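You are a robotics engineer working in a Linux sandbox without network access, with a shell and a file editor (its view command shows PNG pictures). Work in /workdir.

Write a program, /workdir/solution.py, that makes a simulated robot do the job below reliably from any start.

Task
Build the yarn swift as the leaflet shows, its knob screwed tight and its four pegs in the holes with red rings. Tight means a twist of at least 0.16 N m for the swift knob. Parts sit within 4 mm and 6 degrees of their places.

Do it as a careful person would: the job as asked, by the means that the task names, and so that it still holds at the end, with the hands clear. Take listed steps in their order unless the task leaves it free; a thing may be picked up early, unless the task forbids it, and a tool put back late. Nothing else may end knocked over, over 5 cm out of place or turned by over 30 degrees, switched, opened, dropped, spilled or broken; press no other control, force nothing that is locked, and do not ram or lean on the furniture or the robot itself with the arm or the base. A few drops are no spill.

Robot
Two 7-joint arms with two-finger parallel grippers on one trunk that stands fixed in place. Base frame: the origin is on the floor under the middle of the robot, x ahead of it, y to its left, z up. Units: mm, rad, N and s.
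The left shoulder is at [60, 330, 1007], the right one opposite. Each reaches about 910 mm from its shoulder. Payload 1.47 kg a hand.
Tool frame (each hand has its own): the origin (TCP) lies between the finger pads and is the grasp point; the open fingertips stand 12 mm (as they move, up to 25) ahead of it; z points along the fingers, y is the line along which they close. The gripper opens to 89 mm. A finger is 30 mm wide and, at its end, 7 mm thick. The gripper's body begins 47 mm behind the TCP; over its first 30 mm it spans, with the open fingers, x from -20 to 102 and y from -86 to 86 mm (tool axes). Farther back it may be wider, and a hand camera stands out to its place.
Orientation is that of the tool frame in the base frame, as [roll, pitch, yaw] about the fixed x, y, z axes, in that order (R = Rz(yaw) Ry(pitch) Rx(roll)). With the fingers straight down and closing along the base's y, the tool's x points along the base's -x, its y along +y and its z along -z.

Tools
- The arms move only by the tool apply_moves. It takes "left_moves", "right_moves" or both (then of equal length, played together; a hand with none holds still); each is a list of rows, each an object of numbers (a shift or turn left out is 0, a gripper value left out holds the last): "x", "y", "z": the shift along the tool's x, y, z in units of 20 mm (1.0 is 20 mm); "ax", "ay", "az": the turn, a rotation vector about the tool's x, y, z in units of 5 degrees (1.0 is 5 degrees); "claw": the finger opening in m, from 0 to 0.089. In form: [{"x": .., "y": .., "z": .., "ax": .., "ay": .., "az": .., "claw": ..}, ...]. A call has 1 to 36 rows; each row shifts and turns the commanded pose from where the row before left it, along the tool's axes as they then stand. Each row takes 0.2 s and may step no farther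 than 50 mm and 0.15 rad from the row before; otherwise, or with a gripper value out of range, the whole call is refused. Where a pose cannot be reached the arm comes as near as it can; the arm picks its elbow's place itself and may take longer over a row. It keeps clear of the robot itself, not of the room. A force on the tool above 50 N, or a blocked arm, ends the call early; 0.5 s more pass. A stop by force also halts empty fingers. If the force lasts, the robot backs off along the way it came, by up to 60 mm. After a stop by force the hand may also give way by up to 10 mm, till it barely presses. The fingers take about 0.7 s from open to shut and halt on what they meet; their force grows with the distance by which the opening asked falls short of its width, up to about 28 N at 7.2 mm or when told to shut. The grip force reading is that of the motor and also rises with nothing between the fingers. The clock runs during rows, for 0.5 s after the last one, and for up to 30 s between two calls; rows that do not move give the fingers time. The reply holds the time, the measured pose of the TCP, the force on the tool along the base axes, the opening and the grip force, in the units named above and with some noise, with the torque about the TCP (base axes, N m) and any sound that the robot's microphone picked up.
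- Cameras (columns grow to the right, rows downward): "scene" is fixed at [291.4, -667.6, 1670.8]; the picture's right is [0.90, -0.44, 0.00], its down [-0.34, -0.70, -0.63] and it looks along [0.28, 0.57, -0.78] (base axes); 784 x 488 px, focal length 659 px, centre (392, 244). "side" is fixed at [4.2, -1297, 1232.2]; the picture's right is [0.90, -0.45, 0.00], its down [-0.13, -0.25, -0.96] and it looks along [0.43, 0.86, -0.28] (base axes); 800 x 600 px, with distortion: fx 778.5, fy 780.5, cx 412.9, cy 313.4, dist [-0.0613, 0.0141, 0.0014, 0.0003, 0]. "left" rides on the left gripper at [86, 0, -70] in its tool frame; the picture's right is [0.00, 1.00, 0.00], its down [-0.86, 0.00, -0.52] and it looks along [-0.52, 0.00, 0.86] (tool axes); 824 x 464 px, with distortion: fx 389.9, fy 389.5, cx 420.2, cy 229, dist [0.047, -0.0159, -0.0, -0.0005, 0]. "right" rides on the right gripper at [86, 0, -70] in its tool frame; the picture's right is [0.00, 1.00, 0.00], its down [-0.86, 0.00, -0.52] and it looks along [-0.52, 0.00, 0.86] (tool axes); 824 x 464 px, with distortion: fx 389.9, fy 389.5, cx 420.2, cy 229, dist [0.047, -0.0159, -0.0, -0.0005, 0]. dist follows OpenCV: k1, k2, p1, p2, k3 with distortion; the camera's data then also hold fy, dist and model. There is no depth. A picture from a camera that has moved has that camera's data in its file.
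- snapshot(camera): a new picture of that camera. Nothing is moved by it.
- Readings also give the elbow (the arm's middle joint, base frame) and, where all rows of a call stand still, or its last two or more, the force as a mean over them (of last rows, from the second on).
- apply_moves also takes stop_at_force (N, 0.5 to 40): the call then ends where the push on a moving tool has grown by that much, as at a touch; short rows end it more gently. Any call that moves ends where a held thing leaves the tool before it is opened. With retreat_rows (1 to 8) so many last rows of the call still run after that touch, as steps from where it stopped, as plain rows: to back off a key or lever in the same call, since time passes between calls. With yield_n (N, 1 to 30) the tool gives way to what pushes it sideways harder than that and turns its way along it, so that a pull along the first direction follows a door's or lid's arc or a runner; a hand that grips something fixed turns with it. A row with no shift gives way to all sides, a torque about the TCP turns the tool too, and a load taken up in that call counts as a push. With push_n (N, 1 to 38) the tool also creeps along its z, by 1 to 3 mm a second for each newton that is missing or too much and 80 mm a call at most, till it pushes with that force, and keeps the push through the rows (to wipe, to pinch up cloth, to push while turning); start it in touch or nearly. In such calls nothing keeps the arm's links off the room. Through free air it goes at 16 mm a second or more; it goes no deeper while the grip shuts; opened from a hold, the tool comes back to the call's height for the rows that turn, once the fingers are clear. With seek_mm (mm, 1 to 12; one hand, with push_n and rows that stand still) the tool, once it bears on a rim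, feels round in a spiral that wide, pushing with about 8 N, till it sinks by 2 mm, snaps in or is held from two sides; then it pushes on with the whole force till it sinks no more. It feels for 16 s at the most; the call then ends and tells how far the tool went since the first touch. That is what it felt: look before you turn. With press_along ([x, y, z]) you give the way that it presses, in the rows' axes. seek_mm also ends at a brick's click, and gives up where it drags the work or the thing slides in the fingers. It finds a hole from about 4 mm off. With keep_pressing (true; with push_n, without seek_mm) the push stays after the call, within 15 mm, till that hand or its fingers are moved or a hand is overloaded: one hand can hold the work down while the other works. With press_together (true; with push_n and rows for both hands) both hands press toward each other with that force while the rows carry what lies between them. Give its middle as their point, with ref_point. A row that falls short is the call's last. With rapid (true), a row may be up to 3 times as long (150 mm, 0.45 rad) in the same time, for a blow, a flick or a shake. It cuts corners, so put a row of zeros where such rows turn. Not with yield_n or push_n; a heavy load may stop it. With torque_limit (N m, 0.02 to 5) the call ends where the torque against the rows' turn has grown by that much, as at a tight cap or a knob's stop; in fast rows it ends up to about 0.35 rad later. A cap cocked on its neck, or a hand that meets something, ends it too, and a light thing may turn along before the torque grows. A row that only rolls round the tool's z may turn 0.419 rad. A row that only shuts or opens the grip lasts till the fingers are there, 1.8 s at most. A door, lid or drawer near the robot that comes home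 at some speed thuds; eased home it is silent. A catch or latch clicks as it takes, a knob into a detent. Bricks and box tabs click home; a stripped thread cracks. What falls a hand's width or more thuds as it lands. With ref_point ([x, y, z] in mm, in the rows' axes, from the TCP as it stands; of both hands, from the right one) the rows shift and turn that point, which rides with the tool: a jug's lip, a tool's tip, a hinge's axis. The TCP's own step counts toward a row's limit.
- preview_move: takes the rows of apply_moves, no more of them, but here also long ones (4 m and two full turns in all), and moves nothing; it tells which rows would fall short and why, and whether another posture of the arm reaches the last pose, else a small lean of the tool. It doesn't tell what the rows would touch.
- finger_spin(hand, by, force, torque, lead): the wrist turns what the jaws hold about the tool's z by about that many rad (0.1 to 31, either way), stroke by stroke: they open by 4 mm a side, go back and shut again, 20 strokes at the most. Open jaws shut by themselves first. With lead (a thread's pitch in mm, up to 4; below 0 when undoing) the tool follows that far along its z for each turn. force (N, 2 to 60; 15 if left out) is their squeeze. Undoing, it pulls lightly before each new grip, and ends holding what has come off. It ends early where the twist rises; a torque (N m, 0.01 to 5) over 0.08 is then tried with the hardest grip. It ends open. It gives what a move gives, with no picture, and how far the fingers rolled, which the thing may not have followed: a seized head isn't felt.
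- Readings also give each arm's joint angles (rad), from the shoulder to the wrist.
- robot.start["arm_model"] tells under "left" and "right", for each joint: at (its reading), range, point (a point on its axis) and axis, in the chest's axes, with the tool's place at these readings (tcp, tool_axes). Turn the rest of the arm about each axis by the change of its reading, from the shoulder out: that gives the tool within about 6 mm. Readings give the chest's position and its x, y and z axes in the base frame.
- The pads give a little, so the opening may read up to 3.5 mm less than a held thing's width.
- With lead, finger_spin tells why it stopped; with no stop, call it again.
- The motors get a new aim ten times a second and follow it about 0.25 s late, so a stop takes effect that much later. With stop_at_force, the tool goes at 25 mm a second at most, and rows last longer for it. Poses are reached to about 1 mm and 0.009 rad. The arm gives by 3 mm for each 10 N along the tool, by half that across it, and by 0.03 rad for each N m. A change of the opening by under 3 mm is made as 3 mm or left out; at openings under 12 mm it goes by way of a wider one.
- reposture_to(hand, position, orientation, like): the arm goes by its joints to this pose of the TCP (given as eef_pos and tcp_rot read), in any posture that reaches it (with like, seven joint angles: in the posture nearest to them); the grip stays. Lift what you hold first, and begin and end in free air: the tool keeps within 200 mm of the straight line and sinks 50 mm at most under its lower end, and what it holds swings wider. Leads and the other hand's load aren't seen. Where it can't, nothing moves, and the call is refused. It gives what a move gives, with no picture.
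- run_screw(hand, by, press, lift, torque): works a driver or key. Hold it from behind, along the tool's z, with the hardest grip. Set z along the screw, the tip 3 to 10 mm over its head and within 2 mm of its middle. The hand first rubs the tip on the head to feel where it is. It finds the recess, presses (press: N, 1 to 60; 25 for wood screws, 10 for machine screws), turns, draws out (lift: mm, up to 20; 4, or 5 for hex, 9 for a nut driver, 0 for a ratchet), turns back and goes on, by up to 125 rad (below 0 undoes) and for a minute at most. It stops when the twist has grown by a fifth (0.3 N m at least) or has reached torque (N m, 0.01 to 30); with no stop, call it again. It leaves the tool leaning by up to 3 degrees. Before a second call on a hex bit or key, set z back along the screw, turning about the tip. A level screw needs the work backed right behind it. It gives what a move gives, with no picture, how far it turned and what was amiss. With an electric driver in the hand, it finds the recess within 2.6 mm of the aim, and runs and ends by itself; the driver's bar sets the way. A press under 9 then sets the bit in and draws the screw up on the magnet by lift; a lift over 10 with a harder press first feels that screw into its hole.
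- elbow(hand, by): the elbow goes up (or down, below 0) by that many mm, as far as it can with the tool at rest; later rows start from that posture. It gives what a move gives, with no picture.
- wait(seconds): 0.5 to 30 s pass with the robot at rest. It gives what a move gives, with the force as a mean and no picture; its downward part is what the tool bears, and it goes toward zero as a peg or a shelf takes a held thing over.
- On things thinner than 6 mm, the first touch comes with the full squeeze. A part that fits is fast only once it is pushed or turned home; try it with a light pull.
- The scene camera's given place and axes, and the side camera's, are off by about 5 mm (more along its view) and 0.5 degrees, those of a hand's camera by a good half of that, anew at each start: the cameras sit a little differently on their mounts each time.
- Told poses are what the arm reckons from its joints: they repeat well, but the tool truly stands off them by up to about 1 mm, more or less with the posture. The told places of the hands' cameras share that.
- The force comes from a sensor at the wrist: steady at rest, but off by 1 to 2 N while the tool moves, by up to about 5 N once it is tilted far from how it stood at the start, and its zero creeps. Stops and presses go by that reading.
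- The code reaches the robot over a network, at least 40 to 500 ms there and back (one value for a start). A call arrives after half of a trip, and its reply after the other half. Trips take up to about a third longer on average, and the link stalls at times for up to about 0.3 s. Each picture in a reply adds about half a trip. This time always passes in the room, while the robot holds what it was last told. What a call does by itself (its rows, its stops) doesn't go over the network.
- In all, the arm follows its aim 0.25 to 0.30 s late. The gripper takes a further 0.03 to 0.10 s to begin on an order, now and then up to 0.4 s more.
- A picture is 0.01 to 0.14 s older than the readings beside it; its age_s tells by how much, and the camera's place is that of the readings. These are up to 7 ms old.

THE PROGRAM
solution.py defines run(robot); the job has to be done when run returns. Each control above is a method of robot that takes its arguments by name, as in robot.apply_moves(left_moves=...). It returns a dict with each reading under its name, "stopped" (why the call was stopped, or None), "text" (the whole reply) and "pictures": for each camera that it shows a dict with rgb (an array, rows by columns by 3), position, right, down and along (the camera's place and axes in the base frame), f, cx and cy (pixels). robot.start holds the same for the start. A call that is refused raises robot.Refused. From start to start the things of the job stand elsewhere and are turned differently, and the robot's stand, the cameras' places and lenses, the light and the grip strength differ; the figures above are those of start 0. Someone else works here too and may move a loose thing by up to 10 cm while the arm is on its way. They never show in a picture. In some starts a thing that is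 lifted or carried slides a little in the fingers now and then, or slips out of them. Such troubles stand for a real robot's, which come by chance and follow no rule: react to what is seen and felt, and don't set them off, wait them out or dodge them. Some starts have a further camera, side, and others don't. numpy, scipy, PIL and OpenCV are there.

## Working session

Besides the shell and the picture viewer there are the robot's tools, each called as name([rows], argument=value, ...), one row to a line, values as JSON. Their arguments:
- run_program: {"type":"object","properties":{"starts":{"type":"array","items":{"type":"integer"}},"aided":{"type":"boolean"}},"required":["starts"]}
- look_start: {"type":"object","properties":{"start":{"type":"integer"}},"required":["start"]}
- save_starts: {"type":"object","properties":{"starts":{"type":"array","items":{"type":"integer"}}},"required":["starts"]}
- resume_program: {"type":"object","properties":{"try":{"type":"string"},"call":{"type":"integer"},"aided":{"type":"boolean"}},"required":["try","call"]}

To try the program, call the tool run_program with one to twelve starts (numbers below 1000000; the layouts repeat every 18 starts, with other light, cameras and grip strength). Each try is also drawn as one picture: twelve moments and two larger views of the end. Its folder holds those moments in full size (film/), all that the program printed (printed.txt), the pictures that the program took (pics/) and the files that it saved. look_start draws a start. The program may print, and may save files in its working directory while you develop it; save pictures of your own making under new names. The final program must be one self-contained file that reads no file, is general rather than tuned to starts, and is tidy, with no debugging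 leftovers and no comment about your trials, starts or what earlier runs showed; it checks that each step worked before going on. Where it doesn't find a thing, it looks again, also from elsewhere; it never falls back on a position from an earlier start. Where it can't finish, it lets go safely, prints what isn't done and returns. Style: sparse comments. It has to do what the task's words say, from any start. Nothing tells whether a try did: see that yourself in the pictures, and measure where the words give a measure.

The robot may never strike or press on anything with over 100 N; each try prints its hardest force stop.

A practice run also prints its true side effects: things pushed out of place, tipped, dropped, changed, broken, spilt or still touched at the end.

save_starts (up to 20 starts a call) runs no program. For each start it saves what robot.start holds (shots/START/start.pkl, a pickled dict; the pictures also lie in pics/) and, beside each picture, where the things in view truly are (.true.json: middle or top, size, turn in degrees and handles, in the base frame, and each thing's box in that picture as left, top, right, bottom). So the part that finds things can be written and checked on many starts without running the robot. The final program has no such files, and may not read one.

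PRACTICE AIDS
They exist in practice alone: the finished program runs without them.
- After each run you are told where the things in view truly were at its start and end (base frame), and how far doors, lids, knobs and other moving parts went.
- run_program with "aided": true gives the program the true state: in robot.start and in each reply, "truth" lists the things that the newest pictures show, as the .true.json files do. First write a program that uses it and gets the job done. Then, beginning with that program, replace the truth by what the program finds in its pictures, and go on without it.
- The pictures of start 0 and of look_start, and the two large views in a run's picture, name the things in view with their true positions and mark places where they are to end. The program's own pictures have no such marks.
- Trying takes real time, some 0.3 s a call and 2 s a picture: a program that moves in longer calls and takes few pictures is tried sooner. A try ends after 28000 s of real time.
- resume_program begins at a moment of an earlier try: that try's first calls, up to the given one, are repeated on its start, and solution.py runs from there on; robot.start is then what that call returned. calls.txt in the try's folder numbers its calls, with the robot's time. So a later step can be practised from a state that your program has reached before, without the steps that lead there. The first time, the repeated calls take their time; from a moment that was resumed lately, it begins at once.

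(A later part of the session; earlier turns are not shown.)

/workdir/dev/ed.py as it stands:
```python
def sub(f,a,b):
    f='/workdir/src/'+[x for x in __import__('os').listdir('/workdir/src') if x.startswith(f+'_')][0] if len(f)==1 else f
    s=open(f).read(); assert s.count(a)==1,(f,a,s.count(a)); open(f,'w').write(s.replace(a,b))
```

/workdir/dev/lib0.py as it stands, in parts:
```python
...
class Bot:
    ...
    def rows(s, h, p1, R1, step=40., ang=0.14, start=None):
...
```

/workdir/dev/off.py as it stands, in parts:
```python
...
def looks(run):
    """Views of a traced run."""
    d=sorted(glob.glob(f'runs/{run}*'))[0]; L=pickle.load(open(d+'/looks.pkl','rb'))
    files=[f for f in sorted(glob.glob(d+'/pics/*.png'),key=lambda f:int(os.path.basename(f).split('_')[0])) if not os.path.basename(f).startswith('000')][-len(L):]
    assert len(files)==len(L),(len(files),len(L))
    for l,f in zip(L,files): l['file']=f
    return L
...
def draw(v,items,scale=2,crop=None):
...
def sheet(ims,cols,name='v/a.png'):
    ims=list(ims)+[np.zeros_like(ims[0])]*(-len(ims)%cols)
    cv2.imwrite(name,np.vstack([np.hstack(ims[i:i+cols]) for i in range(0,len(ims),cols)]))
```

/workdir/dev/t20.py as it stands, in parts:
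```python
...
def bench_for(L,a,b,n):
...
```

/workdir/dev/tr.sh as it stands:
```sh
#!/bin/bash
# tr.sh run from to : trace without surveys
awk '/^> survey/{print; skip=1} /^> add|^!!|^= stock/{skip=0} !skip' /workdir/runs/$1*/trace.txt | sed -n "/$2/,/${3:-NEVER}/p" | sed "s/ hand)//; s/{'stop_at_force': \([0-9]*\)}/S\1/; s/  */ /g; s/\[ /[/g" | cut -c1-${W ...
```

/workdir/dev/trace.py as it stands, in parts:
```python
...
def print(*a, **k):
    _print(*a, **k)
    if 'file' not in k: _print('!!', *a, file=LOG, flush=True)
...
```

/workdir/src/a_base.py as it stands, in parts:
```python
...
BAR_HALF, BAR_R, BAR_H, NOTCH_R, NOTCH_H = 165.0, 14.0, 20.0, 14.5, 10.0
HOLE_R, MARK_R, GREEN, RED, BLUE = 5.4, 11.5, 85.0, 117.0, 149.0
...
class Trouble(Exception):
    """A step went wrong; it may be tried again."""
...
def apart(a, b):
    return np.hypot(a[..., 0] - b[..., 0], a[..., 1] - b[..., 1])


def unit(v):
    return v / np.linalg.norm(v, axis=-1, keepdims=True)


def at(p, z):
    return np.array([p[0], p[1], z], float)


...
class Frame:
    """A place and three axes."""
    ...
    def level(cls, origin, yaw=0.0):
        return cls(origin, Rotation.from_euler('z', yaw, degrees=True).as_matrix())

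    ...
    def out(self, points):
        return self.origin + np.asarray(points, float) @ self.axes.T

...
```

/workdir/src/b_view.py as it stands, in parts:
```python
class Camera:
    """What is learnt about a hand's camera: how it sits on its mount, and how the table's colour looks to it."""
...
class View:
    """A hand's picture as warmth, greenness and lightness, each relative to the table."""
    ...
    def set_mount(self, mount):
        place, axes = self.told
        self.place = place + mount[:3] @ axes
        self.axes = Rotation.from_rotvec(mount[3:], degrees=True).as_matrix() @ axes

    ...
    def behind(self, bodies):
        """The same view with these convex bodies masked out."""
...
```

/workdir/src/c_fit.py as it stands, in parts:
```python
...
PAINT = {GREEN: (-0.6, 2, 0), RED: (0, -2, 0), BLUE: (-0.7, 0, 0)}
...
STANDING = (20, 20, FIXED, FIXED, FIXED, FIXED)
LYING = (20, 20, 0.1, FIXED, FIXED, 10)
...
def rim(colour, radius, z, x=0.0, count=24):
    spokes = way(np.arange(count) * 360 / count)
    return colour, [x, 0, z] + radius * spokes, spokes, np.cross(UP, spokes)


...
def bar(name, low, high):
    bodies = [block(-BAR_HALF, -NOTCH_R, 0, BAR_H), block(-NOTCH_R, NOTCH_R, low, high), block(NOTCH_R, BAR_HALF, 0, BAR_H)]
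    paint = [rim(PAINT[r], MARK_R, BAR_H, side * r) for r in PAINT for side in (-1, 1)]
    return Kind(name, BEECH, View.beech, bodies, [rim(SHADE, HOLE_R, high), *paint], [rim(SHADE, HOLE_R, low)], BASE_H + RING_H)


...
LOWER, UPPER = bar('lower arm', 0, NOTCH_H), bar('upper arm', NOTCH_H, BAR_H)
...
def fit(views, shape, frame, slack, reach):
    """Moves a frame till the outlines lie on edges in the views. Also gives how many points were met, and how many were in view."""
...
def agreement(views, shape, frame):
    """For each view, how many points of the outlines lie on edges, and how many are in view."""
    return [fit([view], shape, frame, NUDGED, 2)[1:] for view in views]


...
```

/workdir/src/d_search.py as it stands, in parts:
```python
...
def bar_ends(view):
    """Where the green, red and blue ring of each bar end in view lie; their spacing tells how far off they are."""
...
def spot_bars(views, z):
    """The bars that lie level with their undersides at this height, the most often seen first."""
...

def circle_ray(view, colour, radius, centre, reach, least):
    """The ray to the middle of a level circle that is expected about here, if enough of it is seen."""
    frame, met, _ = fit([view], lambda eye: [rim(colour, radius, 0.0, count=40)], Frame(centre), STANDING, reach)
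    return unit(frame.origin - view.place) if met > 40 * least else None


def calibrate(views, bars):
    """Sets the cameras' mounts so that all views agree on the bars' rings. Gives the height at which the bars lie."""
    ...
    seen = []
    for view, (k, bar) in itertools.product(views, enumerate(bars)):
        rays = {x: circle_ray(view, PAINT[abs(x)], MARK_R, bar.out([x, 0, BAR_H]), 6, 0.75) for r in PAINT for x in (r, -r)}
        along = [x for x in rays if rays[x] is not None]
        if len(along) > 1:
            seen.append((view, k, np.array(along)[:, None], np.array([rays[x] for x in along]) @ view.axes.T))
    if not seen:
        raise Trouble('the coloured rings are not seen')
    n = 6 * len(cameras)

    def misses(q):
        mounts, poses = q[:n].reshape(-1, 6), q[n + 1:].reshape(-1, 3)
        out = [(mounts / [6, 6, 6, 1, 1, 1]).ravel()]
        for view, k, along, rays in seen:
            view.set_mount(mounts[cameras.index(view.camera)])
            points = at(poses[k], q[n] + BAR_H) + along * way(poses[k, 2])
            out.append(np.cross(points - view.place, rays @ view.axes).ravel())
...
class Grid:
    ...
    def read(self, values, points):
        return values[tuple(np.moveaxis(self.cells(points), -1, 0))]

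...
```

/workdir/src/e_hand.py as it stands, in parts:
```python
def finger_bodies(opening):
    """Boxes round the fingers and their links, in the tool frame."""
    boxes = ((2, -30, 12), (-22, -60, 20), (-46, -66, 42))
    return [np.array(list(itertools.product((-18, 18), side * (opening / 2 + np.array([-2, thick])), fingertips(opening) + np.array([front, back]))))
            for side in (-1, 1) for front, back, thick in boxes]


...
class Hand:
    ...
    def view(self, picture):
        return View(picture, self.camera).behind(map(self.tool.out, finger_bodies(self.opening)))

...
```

View /workdir/runs/044_start85/film.png

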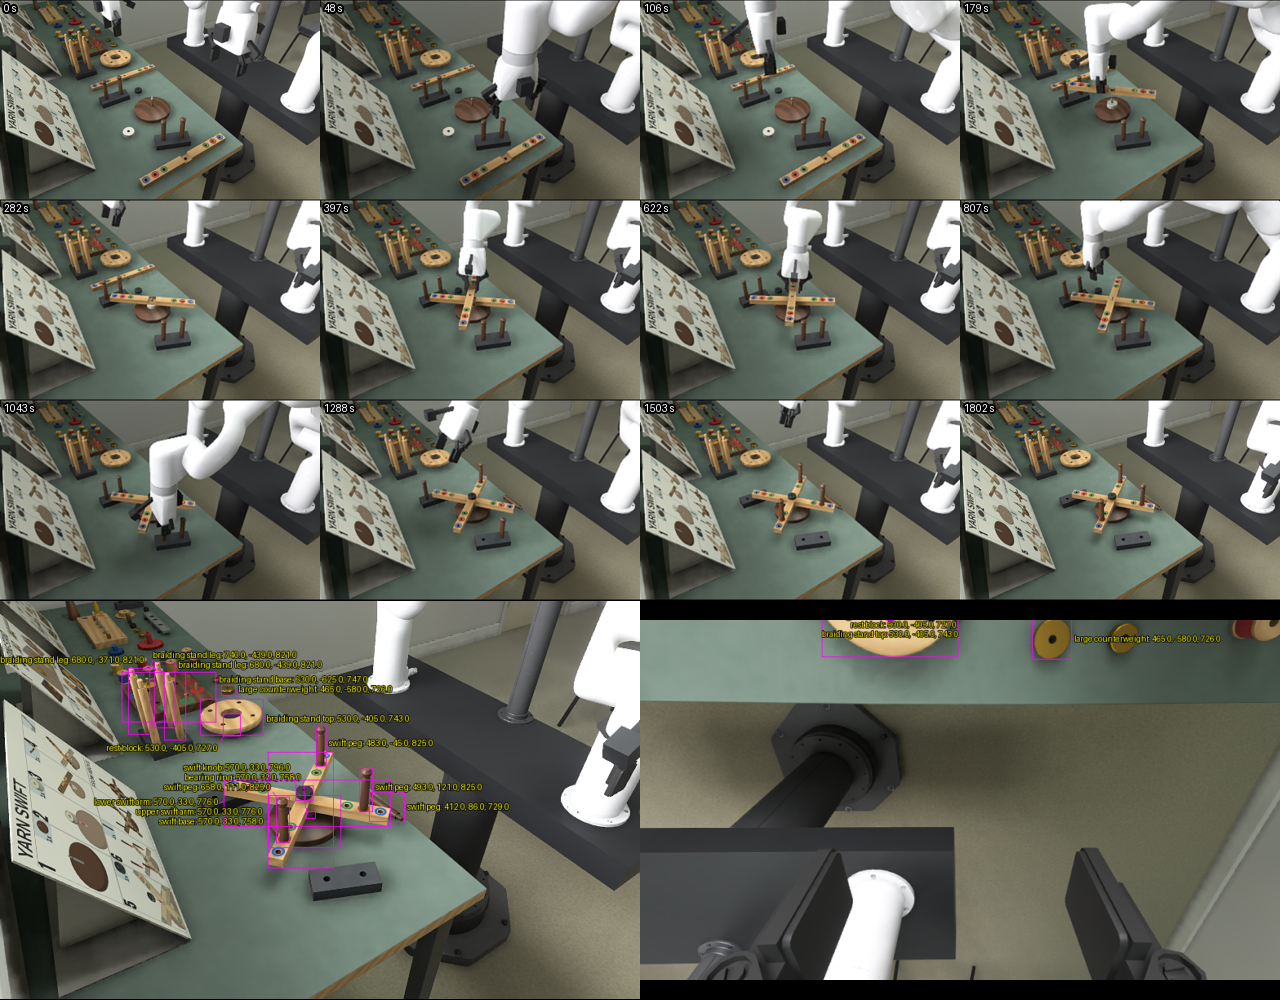

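```bash
cd /workdir && sed -n 1,100p runs/044_start85/trace.txt | grep -v "^  #\|swing" | cut -c1-140 | head -70; grep -m1 "= stock" runs/044_start85/trace.txt; cat > dev/t27.py <<'E'
import sys
args=sys.argv[1:]; __name__='x'
exec(open('dev/t20.py').read())
for run in args:
  for d in sorted(glob.glob(f'runs/{run}*')):
    L=looks(os.path.basename(d)); print(os.path.basename(d),'z %.1f'%L[-1]['z'],*[[m['mount'] for m in L if m['side']==s][-1] for s in ('left','right')])
E
python3 dev/t27.py 044
```

```text
> survey (after call 5)
  pic 1 call 9  j [ 0.4 -0.1  0.2  2.1 -0.3  0.9  0.8]
  pic 2 call 13  j [ 0.6  0.3 -0.1  1.7 -0.3  0.7  0.7]
  pic 3 call 17  j [ 0.4 -0.3 -0.3  2.4 -0.3  0.5  0.4]
  pic 4 call 23  j [ 0.5 -0.3 -0.   2.3 -0.2  0.8  0.6]
  pic 5 call 27  j [ 0.1  0.2  0.3  1.9 -0.4  0.6  0.6]
  pic 6 call 31  j [-0.4 -0.3  0.3  2.4  0.3  0.5 -0.3]
  pic 7 call 37  j [-0.   0.3  0.1  1.8 -0.   1.1 -1.7]
  pic 8 call 40  j [ 0.1  0.3 -0.1  1.8  0.   1.1 -0. ]
  pic 9 call 43  j [ 0.3  0.3 -0.3  1.8  0.1  1.1  1.7]
  pic 10 call 50  j [ 0.2  0.1 -0.   1.9  0.   1.1  1.7]
  pic 11 call 53  j [ 0.1  0.2  0.1  1.9 -0.   1.1  0. ]
  pic 12 call 56  j [ 0.   0.2  0.2  1.9 -0.   1.1 -1.7]
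    fit base 12 [570.2  31.2 720.9] 0.0 moved [-1.8 -0.8  0. ] lean 0.0 641/944
      agree  0.89 656 941/951
    fit bearing ring 12 [569.1  31.  750.1] 90.0 moved [-0.2  1.1 -0.8] lean 0.1 60/1064
      agree  0.08 -260 56/1052
    fit lower arm 12 [ 562.1 -235.7  721.4] -179.6 moved [ 2.6 -0.3  0.5] lean 0.0 804/2080
    fit upper arm 12 [ 562.  -236.   721.4] -179.5 moved [2.7 0.  0.5] lean 0.0 865/2078
    fit lower arm 12 [602.9 292.3 721.3] -179.6 moved [0.1 0.  0.3] lean 0.0 1622/1640
      agree  0.96 1129 1621/1640
    fit upper arm 12 [602.9 292.3 721.3] -179.6 moved [0.1 0.  0.3] lean 0.0 1455/1638
      agree  0.93 961 1452/1638
    fit upper arm 12 [ 562.  -236.   721.4] -179.5 moved [2.7 0.  0.5] lean 0.0 865/2078
    fit upper arm 12 [602.9 292.3 721.3] -179.6 moved [0.1 0.  0.3] lean 0.0 1455/1638
      agree  0.93 961 1452/1638
    fit bearing ring 12 [706.2  89.5 720.9] -0.0 moved [-0.8  2.5  0. ] lean 0.0 425/715
    fit bearing ring 12 [ 897.8 -422.9  720.9] 0.0 moved [-1.2 -2.9 -0. ] lean 0.0 26/139
    fit knob 12 [ 558.6 -107.8  720.9] -0.0 moved [-1.4  0.2 -0. ] lean 0.0 398/809
    fit knob 12 [ 531.5 -408.9  720.9] 0.0 moved [ 1.5 -3.9  0. ] lean 0.0 60/416
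    fit knob 12 [ 670.  -351.5  720.9] -0.0 moved [-4.  -0.5  0. ] lean 0.0 59/426
    fit knob 12 [ 623.6 -123.5  720.9] 0.0 moved [ 0.6 -0.5  0. ] lean 0.0 111/769
    fit knob 12 [645.2 200.3 720.9] -0.0 moved [-4.8 -0.7  0. ] lean 0.0 132/771
    fit knob 12 [ 898.3 -460.7  720.9] -0.0 moved [-0.7 -7.7 -0. ] lean 0.0 26/104
    fit peg 12 [567.  220.6 730.9] -0.0 moved [-2.  -1.4 -0. ] lean 0.0 440/495
      agree  0.88 327 476/496
    fit peg 12 [625.9 195.5 730.9] -0.0 moved [-0.1 -2.5 -0. ] lean 0.0 454/518
      agree  0.88 358 514/521
    fit peg 12 [ 701.6 -117.2  730.9] -0.0 moved [ 0.6 -3.2 -0. ] lean 0.0 269/452
    fit peg 12 [ 638.7 -112.9  730.9] 0.0 moved [ 0.7 -1.9 -0. ] lean 0.0 255/538
    fit peg 12 [ 622.2 -517.4  730.9] -0.0 moved [-0.8  1.6 -0. ] lean 0.0 33/221
    fit bearing ring 12 [707.5  87.3 718.6] 3.5 moved [ 0.5  0.3 -2.3] lean 4.5 436/714
      agree  0.79 350 564/715
    fit bearing ring 12 [ 878.2 -397.6  765.4] 19.9 moved [-20.8  22.4  44.5] lean 32.2 28/124
    fit bearing ring/1 12 [718.9  81.1 717.4] 2.6 moved [11.9 -5.9 -3.5] lean 42.4 263/663
    fit bearing ring/1 12 [720.5  88.3 716.2] 26.9 moved [10.5 -8.7 -4.7] lean 40.5 277/662
    fit bearing ring/1 12 [699.9  96.8 715.7] 114.8 moved [ 9.8  7.1 -5.2] lean 27.0 247/663
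    fit bearing ring/1 12 [698.5  98.6 712.8] 129.3 moved [14.2 -2.2 -8.1] lean 34.2 289/659
    fit bearing ring/1 12 [696.2  91.9 713.2] 177.7 moved [10.8 -4.9 -7.7] lean 27.5 222/720
    fit bearing ring/1 12 [692.7  86.2 717.5] -129.5 moved [10.7 -9.5 -3.4] lean 39.8 248/642
    fit bearing ring/1 12 [717.2  86.7 719. ] -66.4 moved [ 0.3 10.2 -1.9] lean 29.8 239/567
    fit bearing ring/1 12 [707.4  82.5 716.1] -62.7 moved [ 3.5 -3.  -4.8] lean 18.1 218/563
    fit bearing ring/2 12 [692.   91.7 717.4] -1.5 moved [-15.    4.7  -3.5] lean 43.8 204/730
    fit bearing ring/2 12 [703.9  84.4 715.3] 65.4 moved [-4.   0.3 -5.6] lean 10.9 107/567
    fit bearing ring/2 12 [707.   84.4 714.8] 98.1 moved [-2.6 -0.  -6.1] lean 3.4 216/630
    fit bearing ring/2 12 [693.7  75.5 726.7] 125.1 moved [ 1.3 17.5  5.8] lean 60.9 163/632
    fit bearing ring/1 12 [ 896.3 -414.1  725.7] 12.9 moved [-2.7  5.9  4.8] lean 8.3 12/80
    fit bearing ring/1 12 [ 916.3 -414.7  710.6] 64.1 moved [ 16.   -8.5 -10.3] lean 41.3 36/118
    fit bearing ring/1 12 [ 910.3 -417.6  706.2] 110.3 moved [  2.4 -11.3 -14.7] lean 25.9 36/122
    fit bearing ring/1 12 [ 903.4 -419.1  709.9] 134.7 moved [ -2.4  -3.8 -11. ] lean 11.1 39/120
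    fit bearing ring/1 12 [ 882.4 -418.5  726.5] -171.4 moved [16.6 -1.5  5.6] lean 27.6 32/142
    fit bearing ring/1 12 [ 868.2 -392.2  761.7] -126.7 moved [  2.1 -41.5  40.8] lean 14.5 35/130
    fit bearing ring/1 12 [ 865.3 -371.6  774.1] -99.0 moved [-48.4 -33.7  53.2] lean 20.0 38/124
    fit bearing ring/1 12 [ 891.1 -397.2  734.3] -70.2 moved [-21.7  10.5  13.4] lean 18.9 35/124
    fit bearing ring/2 12 [ 891.9 -414.6  715.8] -7.0 moved [-7.1  5.4 -5.1] lean 38.5 42/132
= stock 12 1 [('lower arm', [603.0, 292.0, 731.0], -180), ('peg', [626.0, 196.0, 784.0], 0), ('peg', [567.0, 221.0, 784.0], 0), ('bearing ring', [707.0, 88.0, 729.0], 4), ('peg', [640.0, -109.0, 775.0], -46), ('peg', [701.0, -117.0, 780.0], 29), ('upper arm/1', [563.0, -234.0, 735.0], 1), ('knob', [559.0, -108.0, 730.0], 0)]
044_start77 z 720.8 [1.16 3.28 4.3  0.45 0.21 0.  ] [ 1.76 -0.41 -0.26  0.15  0.15  0.12]
044_start78 z 720.6 [-2.28 -0.85 -0.72 -0.02 -0.06 -0.14] [-1.41  0.27  2.73  0.05 -0.05 -0.11]
044_start79 z 720.6 [-0.83  1.43  0.96  0.34  0.14  0.2 ] [ 2.96 -0.06  3.31 -0.08  0.03  0.2 ]
044_start80 z 720.1 [ 1.25  1.48 -6.38  0.26  0.08 -0.21] [ 1.13  0.22 -5.39 -0.05  0.35 -0.33]
044_start81 z 720.8 [ 6.99 -1.07 -2.42 -0.13  0.03  0.15] [ 0.3   0.21 -0.68 -0.01  0.2  -0.29]
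044_start82 z 720.9 [-0.79 -2.63 -0.57  0.01  0.12  0.06] [-3.23  0.69 -2.13 -0.15 -0.35 -0.14]
044_start83 z 720.8 [ 0.69 -1.25  0.45  0.19  0.01  0.28] [-0.81  2.62 -0.93  0.17 -0.06  0.1 ]
044_start84 z 720.8 [ 1.87  0.09  4.24 -0.13  0.05  0.12] [-0.89  0.01  0.94 -0.    0.11 -0.01]
044_start85 z 720.9 [ 0.64 -1.89  0.61  0.02 -0.02 -0.06] [ 1.26 -0.31 -0.52 -0.14 -0.19 -0.08]
044_start86 z 720.8 [ 0.65  1.89 -0.16  0.05 -0.02  0.07] [ 0.76  0.54 -0.73  0.35 -0.    0.42]
044_start87 z 721.3 [-0.94  0.48 -0.49  0.11 -0.05 -0.11] [ 4.32 -1.07  0.93  0.01  0.17 -0.1 ]
044_start88 z 721.0 [ 1.07  1.19  3.58 -0.05 -0.12 -0.14] [ 0.82 -1.08 -0.6  -0.34  0.4   0.02]
```

```bash
cd /workdir && cat > dev/t28.py <<'E'
import sys
args=sys.argv[1:]; __name__='x'
exec(open('dev/t20.py').read())
L=looks(args[0]); V,B,T=bench_for(L,0,12,1)
t=[t for t in T if t['name']=='upper swift arm'][0]; f=Frame.level(at(t['centre'],720.9),t['yaw']); print(t['centre'],t['yaw'])
ims=[]
for k in (3,4,5,9,10,11):
    v=V[k]; print(k,agreement([v],UPPER.shape,f),fit([v],UPPER.shape,f,LYING,8)[0].origin, v.camera.table, len(bar_ends(v)))
    ims.append(cv2.resize(draw(v,[(UPPER.shape,f)],2),(824,464),interpolation=cv2.INTER_AREA))
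sheet(ims,2)
E
python3 dev/t28.py 044_start85
```

```text
[562.0, -236.0, 730.0] -179.0
3 [(np.int64(196), np.int64(256))] [ 564.44 -232.02  720.8 ] [-0.05  0.12  4.86] 1
4 [(np.int64(223), np.int64(248))] [ 564.17 -232.33  720.82] [-0.05  0.13  4.66] 1
5 [(np.int64(241), np.int64(296))] [ 562.22 -236.27  720.82] [-0.05  0.13  4.69] 2
9 [(np.int64(249), np.int64(337))] [ 562.72 -235.13  720.71] [-0.05  0.12  4.65] 2
10 [(np.int64(147), np.int64(229))] [ 565.5  -234.04  720.89] [-0.05  0.12  4.85] 1
11 [(np.int64(263), np.int64(338))] [ 561.82 -236.78  720.73] [-0.04  0.12  4.69] 2
```

View /workdir/v/a.png

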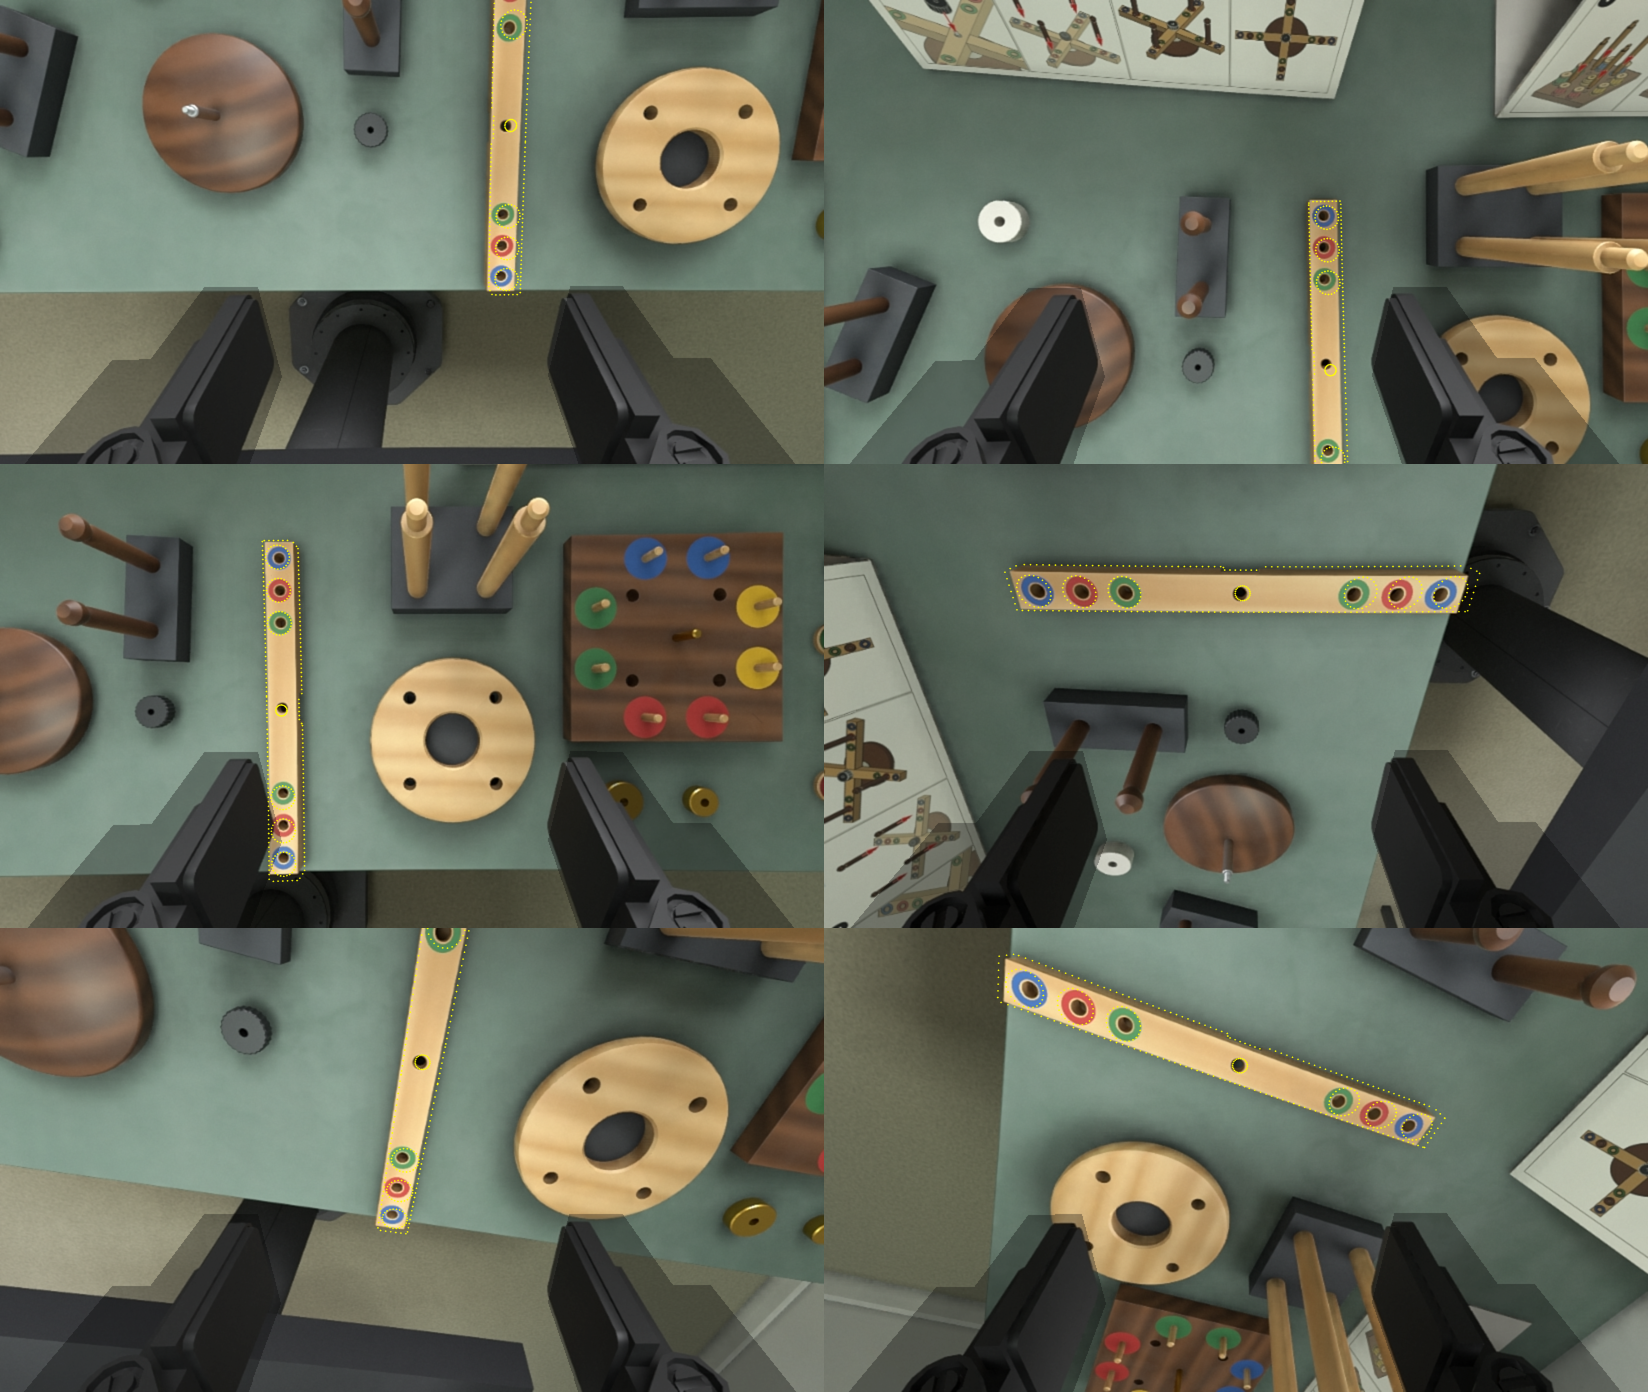

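```bash
cd /workdir && cat > dev/t29.py <<'E'
import sys
args=sys.argv[1:]; __name__='x'
exec(open('dev/t20.py').read())
def fresh(L,n=12):
    C={'left':Camera(),'right':Camera()}; V=[]
    for l in L[:n]:
        rgb=np.array(Image.open(l['file']).convert('RGB')); v=View(dict(l['pic'],rgb=rgb),C[l['side']]); v.rgb=rgb
        V.append(v.behind(map(Frame(*l['tool']).out,finger_bodies(l['opening']))))
    return V,C
if len(args) and args[0]!='lib':
  L=looks(args[0]); V,C=fresh(L)
  for v in V: print([np.round(e[1],1) for e in bar_ends(v)])
  z=np.median([e[1,2] for v in V[:6] for e in bar_ends(v)])-BAR_H; bars=spot_bars(V[:6],z)[:2]; print(z,[(b.origin,b.yaw) for b in bars])
  for i,v in enumerate(V):
    print(i,[[int(circle_ray(v,PAINT[abs(x)],MARK_R,bar.out([x,0,BAR_H]),6,0.75) is not None) for x in (-BLUE,-RED,-GREEN,GREEN,RED,BLUE)] for bar in bars])
  _ls=least_squares
  def least_squares(*a,**k):
    r=_ls(*a,**k); print(r.status,r.nfev,r.cost,np.percentile(np.abs(r.fun[12:]),[50,75,90,100]),r.x); return r
  for _ in range(2):
    z=calibrate(V,bars); bars=spot_bars(V,z)[:2]
E
python3 dev/t29.py 044_start85
```

```text
[array([ 443.5, -236.5,  741.7]), array([484.1, 292.5, 741.8])]
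[array([ 676.8, -234.4,  741.5]), array([717.8, 294.2, 741.3])]
[array([484. , 292.3, 740.9]), array([718.1, 294. , 741.5])]
[array([ 443.9, -232.3,  730.1])]
[array([ 679.9, -230.2,  730.1])]
[array([ 679.7, -229.4,  731.3])]
[array([720.6, 293.9, 742.9]), array([486.7, 292.2, 742. ])]
[array([485.2, 292.5, 742.5])]
[array([719. , 292. , 742.5]), array([484.9, 290.1, 741.5])]
[array([ 449. , -232.6,  730.6]), array([ 683.1, -230.7,  733. ])]
[array([ 440.3, -233.4,  732.3])]
[array([ 676.7, -240.1,  730.7]), array([ 442.6, -242.1,  732.8])]
721.2737642925845 [(array([ 562.  , -233.18,  721.27]), np.float64(-179.8888821769951)), (array([601.07, 293.35, 721.27]), np.float64(-179.62455743810966))]
0 [[0, 0, 1, 1, 1, 1], [0, 0, 0, 1, 1, 1]]
1 [[1, 1, 1, 0, 0, 0], [1, 1, 1, 0, 0, 0]]
2 [[0, 0, 0, 0, 0, 0], [1, 1, 1, 1, 1, 1]]
3 [[0, 0, 0, 0, 0, 0], [0, 0, 0, 0, 0, 0]]
4 [[0, 0, 0, 0, 0, 0], [0, 0, 0, 0, 0, 0]]
5 [[1, 1, 0, 0, 0, 0], [0, 0, 0, 0, 0, 0]]
6 [[0, 0, 0, 0, 0, 0], [1, 1, 1, 1, 1, 1]]
7 [[0, 0, 0, 0, 0, 0], [0, 0, 0, 1, 1, 1]]
8 [[0, 0, 0, 0, 0, 0], [1, 1, 1, 1, 1, 1]]
9 [[0, 0, 0, 0, 0, 0], [0, 0, 0, 0, 0, 0]]
10 [[0, 0, 0, 0, 0, 0], [0, 0, 0, 0, 0, 0]]
11 [[0, 0, 0, 0, 0, 0], [0, 0, 0, 0, 0, 0]]
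2 9 0.6412630384249318 [0.06 0.1  0.14 0.37] [   0.64   -1.86    0.61    0.02   -0.02   -0.06    1.29   -0.25   -0.68   -0.15   -0.19   -0.08  720.91  561.53 -236.35 -179.46  602.86  292.32 -179.63]
2 4 0.6053476620273852 [0.06 0.1  0.14 0.38] [   0.64   -1.89    0.61    0.02   -0.02   -0.06    1.26   -0.31   -0.52   -0.14   -0.19   -0.08  720.9   561.53 -236.36 -179.46  602.86  292.32 -179.63]
2 9 0.9060174340024574 [0.06 0.1  0.14 0.55] [   0.67   -1.95    0.66    0.03   -0.02   -0.05    1.88    0.55   -2.32   -0.16   -0.2    -0.07  720.86  561.57 -236.34 -179.46  602.87  292.32 -179.63]
2 5 0.796259961064757 [0.06 0.1  0.13 0.64] [   0.66   -1.94    0.63    0.03   -0.02   -0.06    1.73    0.2    -1.69   -0.13   -0.19   -0.07  720.89  561.55 -236.35 -179.46  602.86  292.32 -179.63]
```

```bash
cd /workdir && python3 - <<'E'
exec(open('dev/ed.py').read())
s=open('src/d_search.py').read()
i=s.index("def circle_ray("); j=s.index("    n = 6 * len(cameras)")
s=s[:i]+'''def ring_rays(view, bar):
    """The coloured rings of a bar that the view shows well: each one's place along the bar, and the ray to it in the camera's axes."""
    guesses = {x: bar.out([x, 0, BAR_H]) for r in PAINT for x in (r, -r)}
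    for end, side in itertools.product(bar_ends(view), (1, -1)):
        if apart(end[1], guesses[side * RED]) < 40:
            guesses.update(zip((side * r for r in PAINT), end))
    for x, guess in guesses.items():
        frame, met, _ = fit([view], lambda eye: [rim(PAINT[abs(x)], MARK_R, 0.0, count=40)], Frame(guess), STANDING, 5)
        if met > 30:
            yield x, *view.axes @ unit(frame.origin - view.place)


def calibrate(views, bars):
    """Sets the cameras' mounts so that all views agree on the bars' rings. Gives the height at which the bars lie."""
    cameras = list(dict.fromkeys(view.camera for view in views))
    rings = [(view, k, np.array(list(ring_rays(view, bar)))) for view in views for k, bar in enumerate(bars)]
    seen = [(view, k, rows[:, :1], rows[:, 1:]) for view, k, rows in rings if len(rows) > 1]
    if any(sum(view.camera is camera for view, *_ in seen) < 3 for camera in cameras):
        raise Trouble('the coloured rings are not seen well enough')
'''+s[j:]
open('src/d_search.py','w').write(s)
E
cat > dev/t30.py <<'E'
import sys
runs=sys.argv[1:]; sys.argv=['x','lib']
exec(open('dev/t29.py').read())
_ls=least_squares
def least_squares(*a,**k):
    global R
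    R=_ls(*a,**k); return R
for run in runs:
  for d in sorted(glob.glob(f'runs/{run}*')):
    L=looks(os.path.basename(d)); V,C=fresh(L)
    z=np.median([e[1,2] for v in V[:6] for e in bar_ends(v)])-BAR_H; bars=spot_bars(V[:6],z)[:2]; z=calibrate(V,bars)
    old=[[m['mount'] for m in L if m['side']==s][-1] for s in C]
    n=[sum(len(list(ring_rays(v,b))) for v in V if v.camera is C[s] for b in spot_bars(V,z)[:2]) for s in C]
    print(os.path.basename(d),len(bars),'z %.1f'%z,(len(R.fun)-12)//3,n,np.percentile(np.abs(R.fun[12:]),[50,90,100]),'change',[round(np.abs((C[s].mount-o)*[1,1,1,5,5,5]).max(),1) for s,o in zip(C,old)],*[C[s].mount[:3] for s in C],flush=True)
E
python3 dev/t30.py 044 043 039 035 | cut -c1-200; W=200 dev/tr.sh 044_start85 'peg is not seen in' | grep -v "swing\|^ #\|fit [lk]" | grep -v "fit peg 1[28]\|agree.*/[0-9][0-9][0-9]" | cut -c1-260 | head -70
```

```text
044_start77 2 z 720.9 64 [31, 32] [0.06 0.16 0.3 ] change [np.float64(0.2), np.float64(0.1)] [0.94 3.45 4.41] [ 1.85 -0.55 -0.29]
044_start78 2 z 720.6 58 [28, 31] [0.06 0.17 0.59] change [np.float64(0.1), np.float64(0.0)] [-2.14 -0.87 -0.74] [-1.41  0.26  2.74]
044_start79 2 z 720.6 70 [42, 31] [0.07 0.22 0.62] change [np.float64(0.0), np.float64(0.1)] [-0.81  1.45  0.95] [ 2.98 -0.18  3.39]
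044_start80 2 z 720.3 55 [32, 23] [0.07 0.21 0.72] change [np.float64(0.2), np.float64(0.2)] [ 1.19  1.64 -6.5 ] [ 0.97  0.27 -5.53]
044_start81 2 z 720.6 63 [30, 33] [0.1  0.32 0.89] change [np.float64(1.3), np.float64(0.4)] [ 5.73 -2.4  -2.57] [ 0.4   0.22 -0.6 ]
044_start82 2 z 720.9 59 [26, 33] [0.07 0.16 0.37] change [np.float64(0.1), np.float64(0.1)] [-0.81 -2.74 -0.55] [-3.2   0.82 -2.18]
044_start83 2 z 720.8 63 [26, 39] [0.08 0.26 0.7 ] change [np.float64(0.0), np.float64(0.2)] [ 0.72 -1.27  0.41] [-0.86  2.78 -1.  ]
044_start84 2 z 720.8 64 [30, 34] [0.1  0.27 0.57] change [np.float64(0.0), np.float64(0.0)] [1.85 0.04 4.27] [-0.89  0.06  0.93]
044_start85 2 z 720.8 58 [34, 26] [0.07 0.15 0.23] change [np.float64(0.4), np.float64(9.2)] [ 1.08 -1.83  0.94] [ 2.03  0.97 -9.68]
044_start86 2 z 721.1 59 [25, 34] [0.1  0.33 0.62] change [np.float64(0.6), np.float64(0.3)] [ 1.23  1.83 -0.41] [ 0.8   0.85 -0.98]
044_start87 2 z 721.2 58 [27, 32] [0.08 0.27 0.56] change [np.float64(0.1), np.float64(0.1)] [-1.    0.54 -0.49] [ 4.32 -1.15  0.98]
044_start88 2 z 721.1 55 [31, 27] [0.11 0.43 1.09] change [np.float64(0.2), np.float64(0.6)] [1.25 1.2  3.44] [ 0.5  -0.52 -1.11]
043_start0 2 z 721.1 59 [27, 32] [0.06 0.2  0.3 ] change [np.float64(0.7), np.float64(0.6)] [-1.03 -1.66 -0.3 ] [1.83 3.75 4.45]
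043_start14 2 z 720.4 57 [22, 34] [0.08 0.24 0.52] change [np.float64(4.1), np.float64(0.1)] [ 1.4  -4.07  3.05] [2.87 1.58 3.21]
043_start15 2 z 720.0 61 [26, 34] [0.06 0.19 0.48] change [np.float64(0.2), np.float64(0.1)] [-0.37 -0.75 -4.22] [ 0.96  0.37 -0.89]
043_start3 2 z 721.4 55 [26, 31] [0.07 0.31 0.59] change [np.float64(0.1), np.float64(0.1)] [-1.99  0.19  1.27] [-2.17  0.57  7.64]
043_start6 2 z 720.4 58 [28, 31] [0.06 0.19 0.3 ] change [np.float64(0.0), np.float64(0.0)] [-3.74 -0.1  -2.91] [ 1.58  2.36 -3.47]
043_start9 2 z 720.9 58 [23, 34] [0.04 0.13 0.35] change [np.float64(3.8), np.float64(0.1)] [ 1.35 -1.13  3.77] [ 1.26 -0.34 -8.58]
!! Setback: the peg is not seen in its seat.
> survey (after call 516)
= stock 6 6 [('peg', [567.0, 221.0, 784.0], 0), ('peg', [701.0, -115.0, 783.0], 16), ('peg/0', [406.0, 84.0, 733.0], -85)]
> add peg (after call 544)
> pick left (after call 544)
 pic 92 call 548 j [0. 0.6 0.5 1.8 -0. 1.4 -1. ]
 fit peg/0 1 [401.5 84.3 724.2] -85.9 moved [0.2 0.3 -0.1] lean 30.9 103/124
!! Setback: the peg is not between the fingers.
> survey (after call 558)
= stock 6 6 [('peg', [567.0, 221.0, 784.0], 0), ('peg', [702.0, -114.0, 784.0], 0), ('peg/0', [419.0, 54.0, 760.0], 100)]
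> add peg (after call 586)
> pick right (after call 586)
 pic 99 call 590 j [0.9 0.4 -0. 1.8 -0.1 1.1 -0.8]
 fit peg/0 1 [412.5 51.7 750.8] 99.8 moved [0.7 6.5 -0. ] lean 10.5 18/126
!! Setback: the peg is not where it was.
> survey (after call 593)
= stock 6 6 [('peg', [567.0, 220.0, 784.0], 0), ('peg', [702.0, -116.0, 781.0], -3), ('peg', [705.0, -108.0, 781.0], 41)]
> add peg (after call 621)
> pick left (after call 621)
 pic 106 call 625 j [0.2 0.3 0. 2. -0. 0.9 0. ]
 fit peg 1 [567.6 220.3 730.9] -10.0 moved [0.6 -0. -0. ] lean 0.0 107/107
 pic 107 call 630 j [0.2 0.4 0. 2. -0. 0.7 0. ]
 agree 0.86 64 92/92
 agree marks 0.00 0 0/0
> present left (after call 632)
 pic 108 call 635 held swift peg off(tool) [-0.9 -0.6 1. ] tilt 0 j [0.3 0.6 0.1 1.3 -0.1 1.2 0. ]
 fit peg 1 [659.5 105.8 827. ] -20.0 moved [-0. -0.3 -0. ] lean 0.1 59/90
 in hand [-0. -0.3 -0. ] [-0. 0. -0.]
> let_go left peg (after call 646)
 pic 109 call 650 j [0.3 0.6 0.1 1.3 -0. 1.2 0. ]
> add peg (after call 650)
> pick right (after call 650)
 pic 110 call 657 j [0.3 0.8 0. 1.1 -0. 1.2 -0.7]
 fit peg 1 [699.6 -114. 728.2] 57.1 moved [0.2 2.5 -0. ] lean 0.0 60/60
 agree 0.81 44 63/63
 pic 111 call 662 j [0.3 0.9 0. 1.2 -0. 1.1 -0.7]
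 agree 0.83 65 95/99
 agree marks 0.00 0 0/0
> present right (after call 664)
 pic 112 call 667 held swift peg off(tool) [1.8 -0.5 -2.7] tilt 0 j [0.8 0.6 0.1 1.4 -0. 1.1 0.1]
 fit peg 1 [491. 119.4 827.3] 42.4 moved [0. 1.4 -0. ] lean 0.1 19/90
 in hand [0. 1.4 -0. ] [-0. -0. -0.]
> present right (after call 690)
 pic 113 call 693 held swift peg off(tool) [1. 0.7 -2.7] tilt 0 j [0.7 0.6 0.1 1.4 -0. 1.1 0.1]
 fit peg 1 [492.4 121.5 826.3] 41.5 moved [-0. 0.5 -0. ] lean 0.2 26/91
 in hand [-0. 0.5 -0. ] [-0. -0. -0.]
> let_go right peg (after call 707)
 pic 114 call 711 j [0.7 0.6 0.1 1.4 -0. 1.2 0.1]
> add peg (after call 711)
> pick right (after call 711)
 pic 115 call 714 j [0.4 0.7 -0.2 1.4 0.3 1. 0.7]
 fit peg 1 [713.7 -103.2 728.1] -37.7 moved [6.4 -2.7 0. ] lean 12.7 17/102
!! Setback: the peg is not where it was.
> survey (after call 717)
= stock 6 8 [('peg/0', [409.0, 70.0, 735.0], 96)]
> add peg (after call 745)
> pick right (after call 745)
 pic 122 call 749 j [0.7 0.2 0.1 2.4 -0.6 0.4 -0.3]
 fit peg/0 1 [406.6 75.1 724.4] 99.5 moved [4.1 5.3 -0.1] lean 19.0 47/124
 pic 123 call 755 j [0.8 0.4 0. 2.3 -0.8 0.2 -0.2]
 agree marks 0.00 0 0/0
> hand_over right (after call 757)
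 pic 124 call 760 held swift peg off(tool) [9.9 0.6 6. ] tilt 130 j [0.1 -0.2 0.2 2.2 0.9 1.1 -1.6]
 fit peg/0 1 [451.9 1.4 1060.5] 89.4 moved [0. -0.6 -0. ] lean 44.7 28/121
 in hand [0. -0.6 -0. ] [0. 0. -0.]
 pic 125 call 764 j [0.9 -0.4 -0.5 2.2 0.5 0.9 0.5]
 fit peg 1 [448.4 -40.8 1027.9] 6.9 moved [-2.5 3.5 0. ] lean 45.3 22/102
!! Setback: the peg is not where it was.
> put_back right (after call 766)
> let_go right peg (after call 769)Traceback (most recent call last):
  File "/workdir/dev/t30.py", line 10, in <module>
    L=looks(os.path.basename(d)); V,C=fresh(L)
  File "<string>", line 13, in looks
FileNotFoundError: [Errno 2] No such file or directory: 'runs/039_start74/looks.pkl'
```

```bash
cd /workdir && cat > dev/t31.py <<'E'
import sys
runs=sys.argv[1:]; sys.argv=['x','lib']
exec(open('dev/t29.py').read())
rng=np.random.default_rng(1)
def cal(V):
    z=np.median([e[1,2] for v in V[:6] for e in bar_ends(v)])-BAR_H; bars=spot_bars(V[:6],z)[:2]; return calibrate(V,bars),len(bars)
for run in runs:
  for d in sorted(glob.glob(f'runs/{run}*')):
    L=looks(os.path.basename(d)); V,C=fresh(L); z0,_=cal(V); ref=[(v.place,v.axes) for v in V]; told=[v.told for v in V]; out=[]
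    for trial in range(4):
        P={c:rng.normal(0,[4,4,7,.45,.45,.45]) for c in C.values()}
        for v,t in zip(V,told):
            v.told=t; v.set_mount(P[v.camera]); v.told=(v.place,v.axes); v.camera.mount=np.zeros(6)
        try:
            z,n=cal(V); out.append('%d:%.1f/%.1f'%(n,z-z0,max(np.linalg.norm(v.place-r[0]) for v,r in zip(V,ref))))
        except Trouble as e: out.append('TROUBLE')
    print(os.path.basename(d),*out,flush=True)
E
time python3 dev/t31.py 044 043 035
```

```text
044_start77 2:-0.0/0.1 2:-0.1/0.2 2:-0.2/0.5 2:-0.1/0.3
044_start78 2:-0.2/0.2 2:0.1/0.3 2:-0.2/0.3 2:0.2/0.3
044_start79 2:0.2/0.5 2:0.2/0.4 2:0.3/0.6 2:0.0/0.2
044_start80 2:-0.0/0.3 2:0.2/0.5 2:0.1/0.8 2:0.0/0.2
044_start81 2:-0.4/0.9 2:0.0/0.1 2:0.1/0.2 2:-0.1/0.3
044_start82 2:0.2/0.5 2:0.0/0.2 2:-0.2/0.6 2:0.2/0.5
044_start83 2:-0.1/0.6 2:0.0/2.0 2:0.1/0.3 2:0.1/1.3
044_start84 2:-0.0/0.1 2:0.1/0.4 2:-0.0/0.2 2:0.1/0.7
044_start85 2:0.1/0.3 2:0.2/0.6 2:0.0/0.4 2:-0.1/0.5
044_start86 2:0.3/0.8 2:0.3/0.7 2:0.4/0.9 2:0.1/0.2
044_start87 2:0.1/0.3 2:-0.1/0.7 2:-0.1/0.3 2:0.0/0.4
044_start88 2:-0.7/1.3 2:-0.2/0.4 2:-0.6/1.3 2:-0.1/0.4
043_start0 2:-0.2/0.5 2:-0.0/0.4 2:0.2/0.4 2:-0.4/0.9
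043_start14 2:0.1/0.3 2:0.1/0.4 2:-0.0/0.3 2:-0.2/0.6
043_start15 2:-0.2/0.3 2:0.1/0.3 2:0.0/0.1 2:0.1/0.2
043_start3 2:-0.6/2.6 2:-0.1/0.3 2:-0.0/0.5 2:-0.3/0.8
043_start6 2:-0.0/0.4 2:0.1/0.6 2:0.2/0.8 2:0.1/0.3
043_start9 2:-0.0/0.1 2:-0.0/0.1 2:-0.1/0.3 2:-0.0/0.1
035_start44 2:-0.0/0.1 2:-0.2/0.5 2:0.2/0.4 2:-0.1/0.4
035_start50 2:0.1/0.5 2:0.3/0.5 2:-0.1/0.1 2:0.1/0.2
035_start69 2:-0.0/0.1 2:-0.2/0.6 2:0.3/0.6 2:0.0/0.2
035_start71 2:0.1/0.4 2:0.0/0.3 2:-0.5/1.1 2:0.1/0.6
035_start72 2:-0.1/0.3 2:-0.1/0.3 2:-0.4/0.8 2:0.1/0.2
035_start73 2:-0.4/0.8 2:-0.3/0.6 2:-0.3/0.7 2:-0.3/0.7
real	0m54.572s
user	0m55.303s
sys	0m1.391s
```

```bash
cd /workdir && sed -i 's/return calibrate(V,bars),len(bars)/z=calibrate(V,bars); return (calibrate(V,spot_bars(V,z)[:2]) if TWO else z),len(bars)/; s/^rng=/TWO=1\nrng=/' dev/t31.py && python3 dev/t31.py 044 043 | awk '{print}' | tr '\n' ';' | sed 's/2://g; s/04[34]_start//g'
```

```text
77 0.0/0.1 -0.0/0.1 -0.1/0.4 -0.1/0.2;78 -0.1/0.3 0.2/0.4 -0.2/0.4 0.2/0.3;79 -0.0/0.1 -0.0/0.1 0.0/0.2 -0.0/0.2;80 0.0/0.1 0.1/0.2 0.1/0.5 0.1/0.1;81 -0.3/0.7 0.1/0.1 0.1/0.2 -0.1/0.3;82 0.2/0.4 -0.1/0.2 -0.0/0.3 0.2/0.3;83 0.1/0.1 -0.0/0.3 0.1/0.3 0.0/0.1;84 -0.1/0.3 0.1/0.4 -0.1/0.3 0.1/0.4;85 0.1/0.3 0.1/0.3 0.0/0.2 -0.0/0.4;86 0.2/0.5 0.1/0.5 0.3/0.5 0.1/0.2;87 0.1/0.3 -0.0/0.1 0.0/0.2 0.1/0.3;88 -0.1/0.3 -0.0/0.2 -0.1/0.2 -0.0/0.1;0 -0.2/0.6 -0.0/0.3 -0.0/0.1 -0.3/0.8;14 0.1/0.4 0.1/0.5 0.0/0.3 -0.2/0.6;15 0.0/0.1 0.1/0.2 0.0/0.1 0.1/0.2;3 -0.1/0.4 -0.1/0.3 -0.1/0.5 -0.3/0.6;6 0.0/0.2 0.2/0.3 0.2/0.6 0.1/0.2;9 -0.0/0.1 -0.0/0.1 -0.1/0.2 -0.0/0.1;
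```

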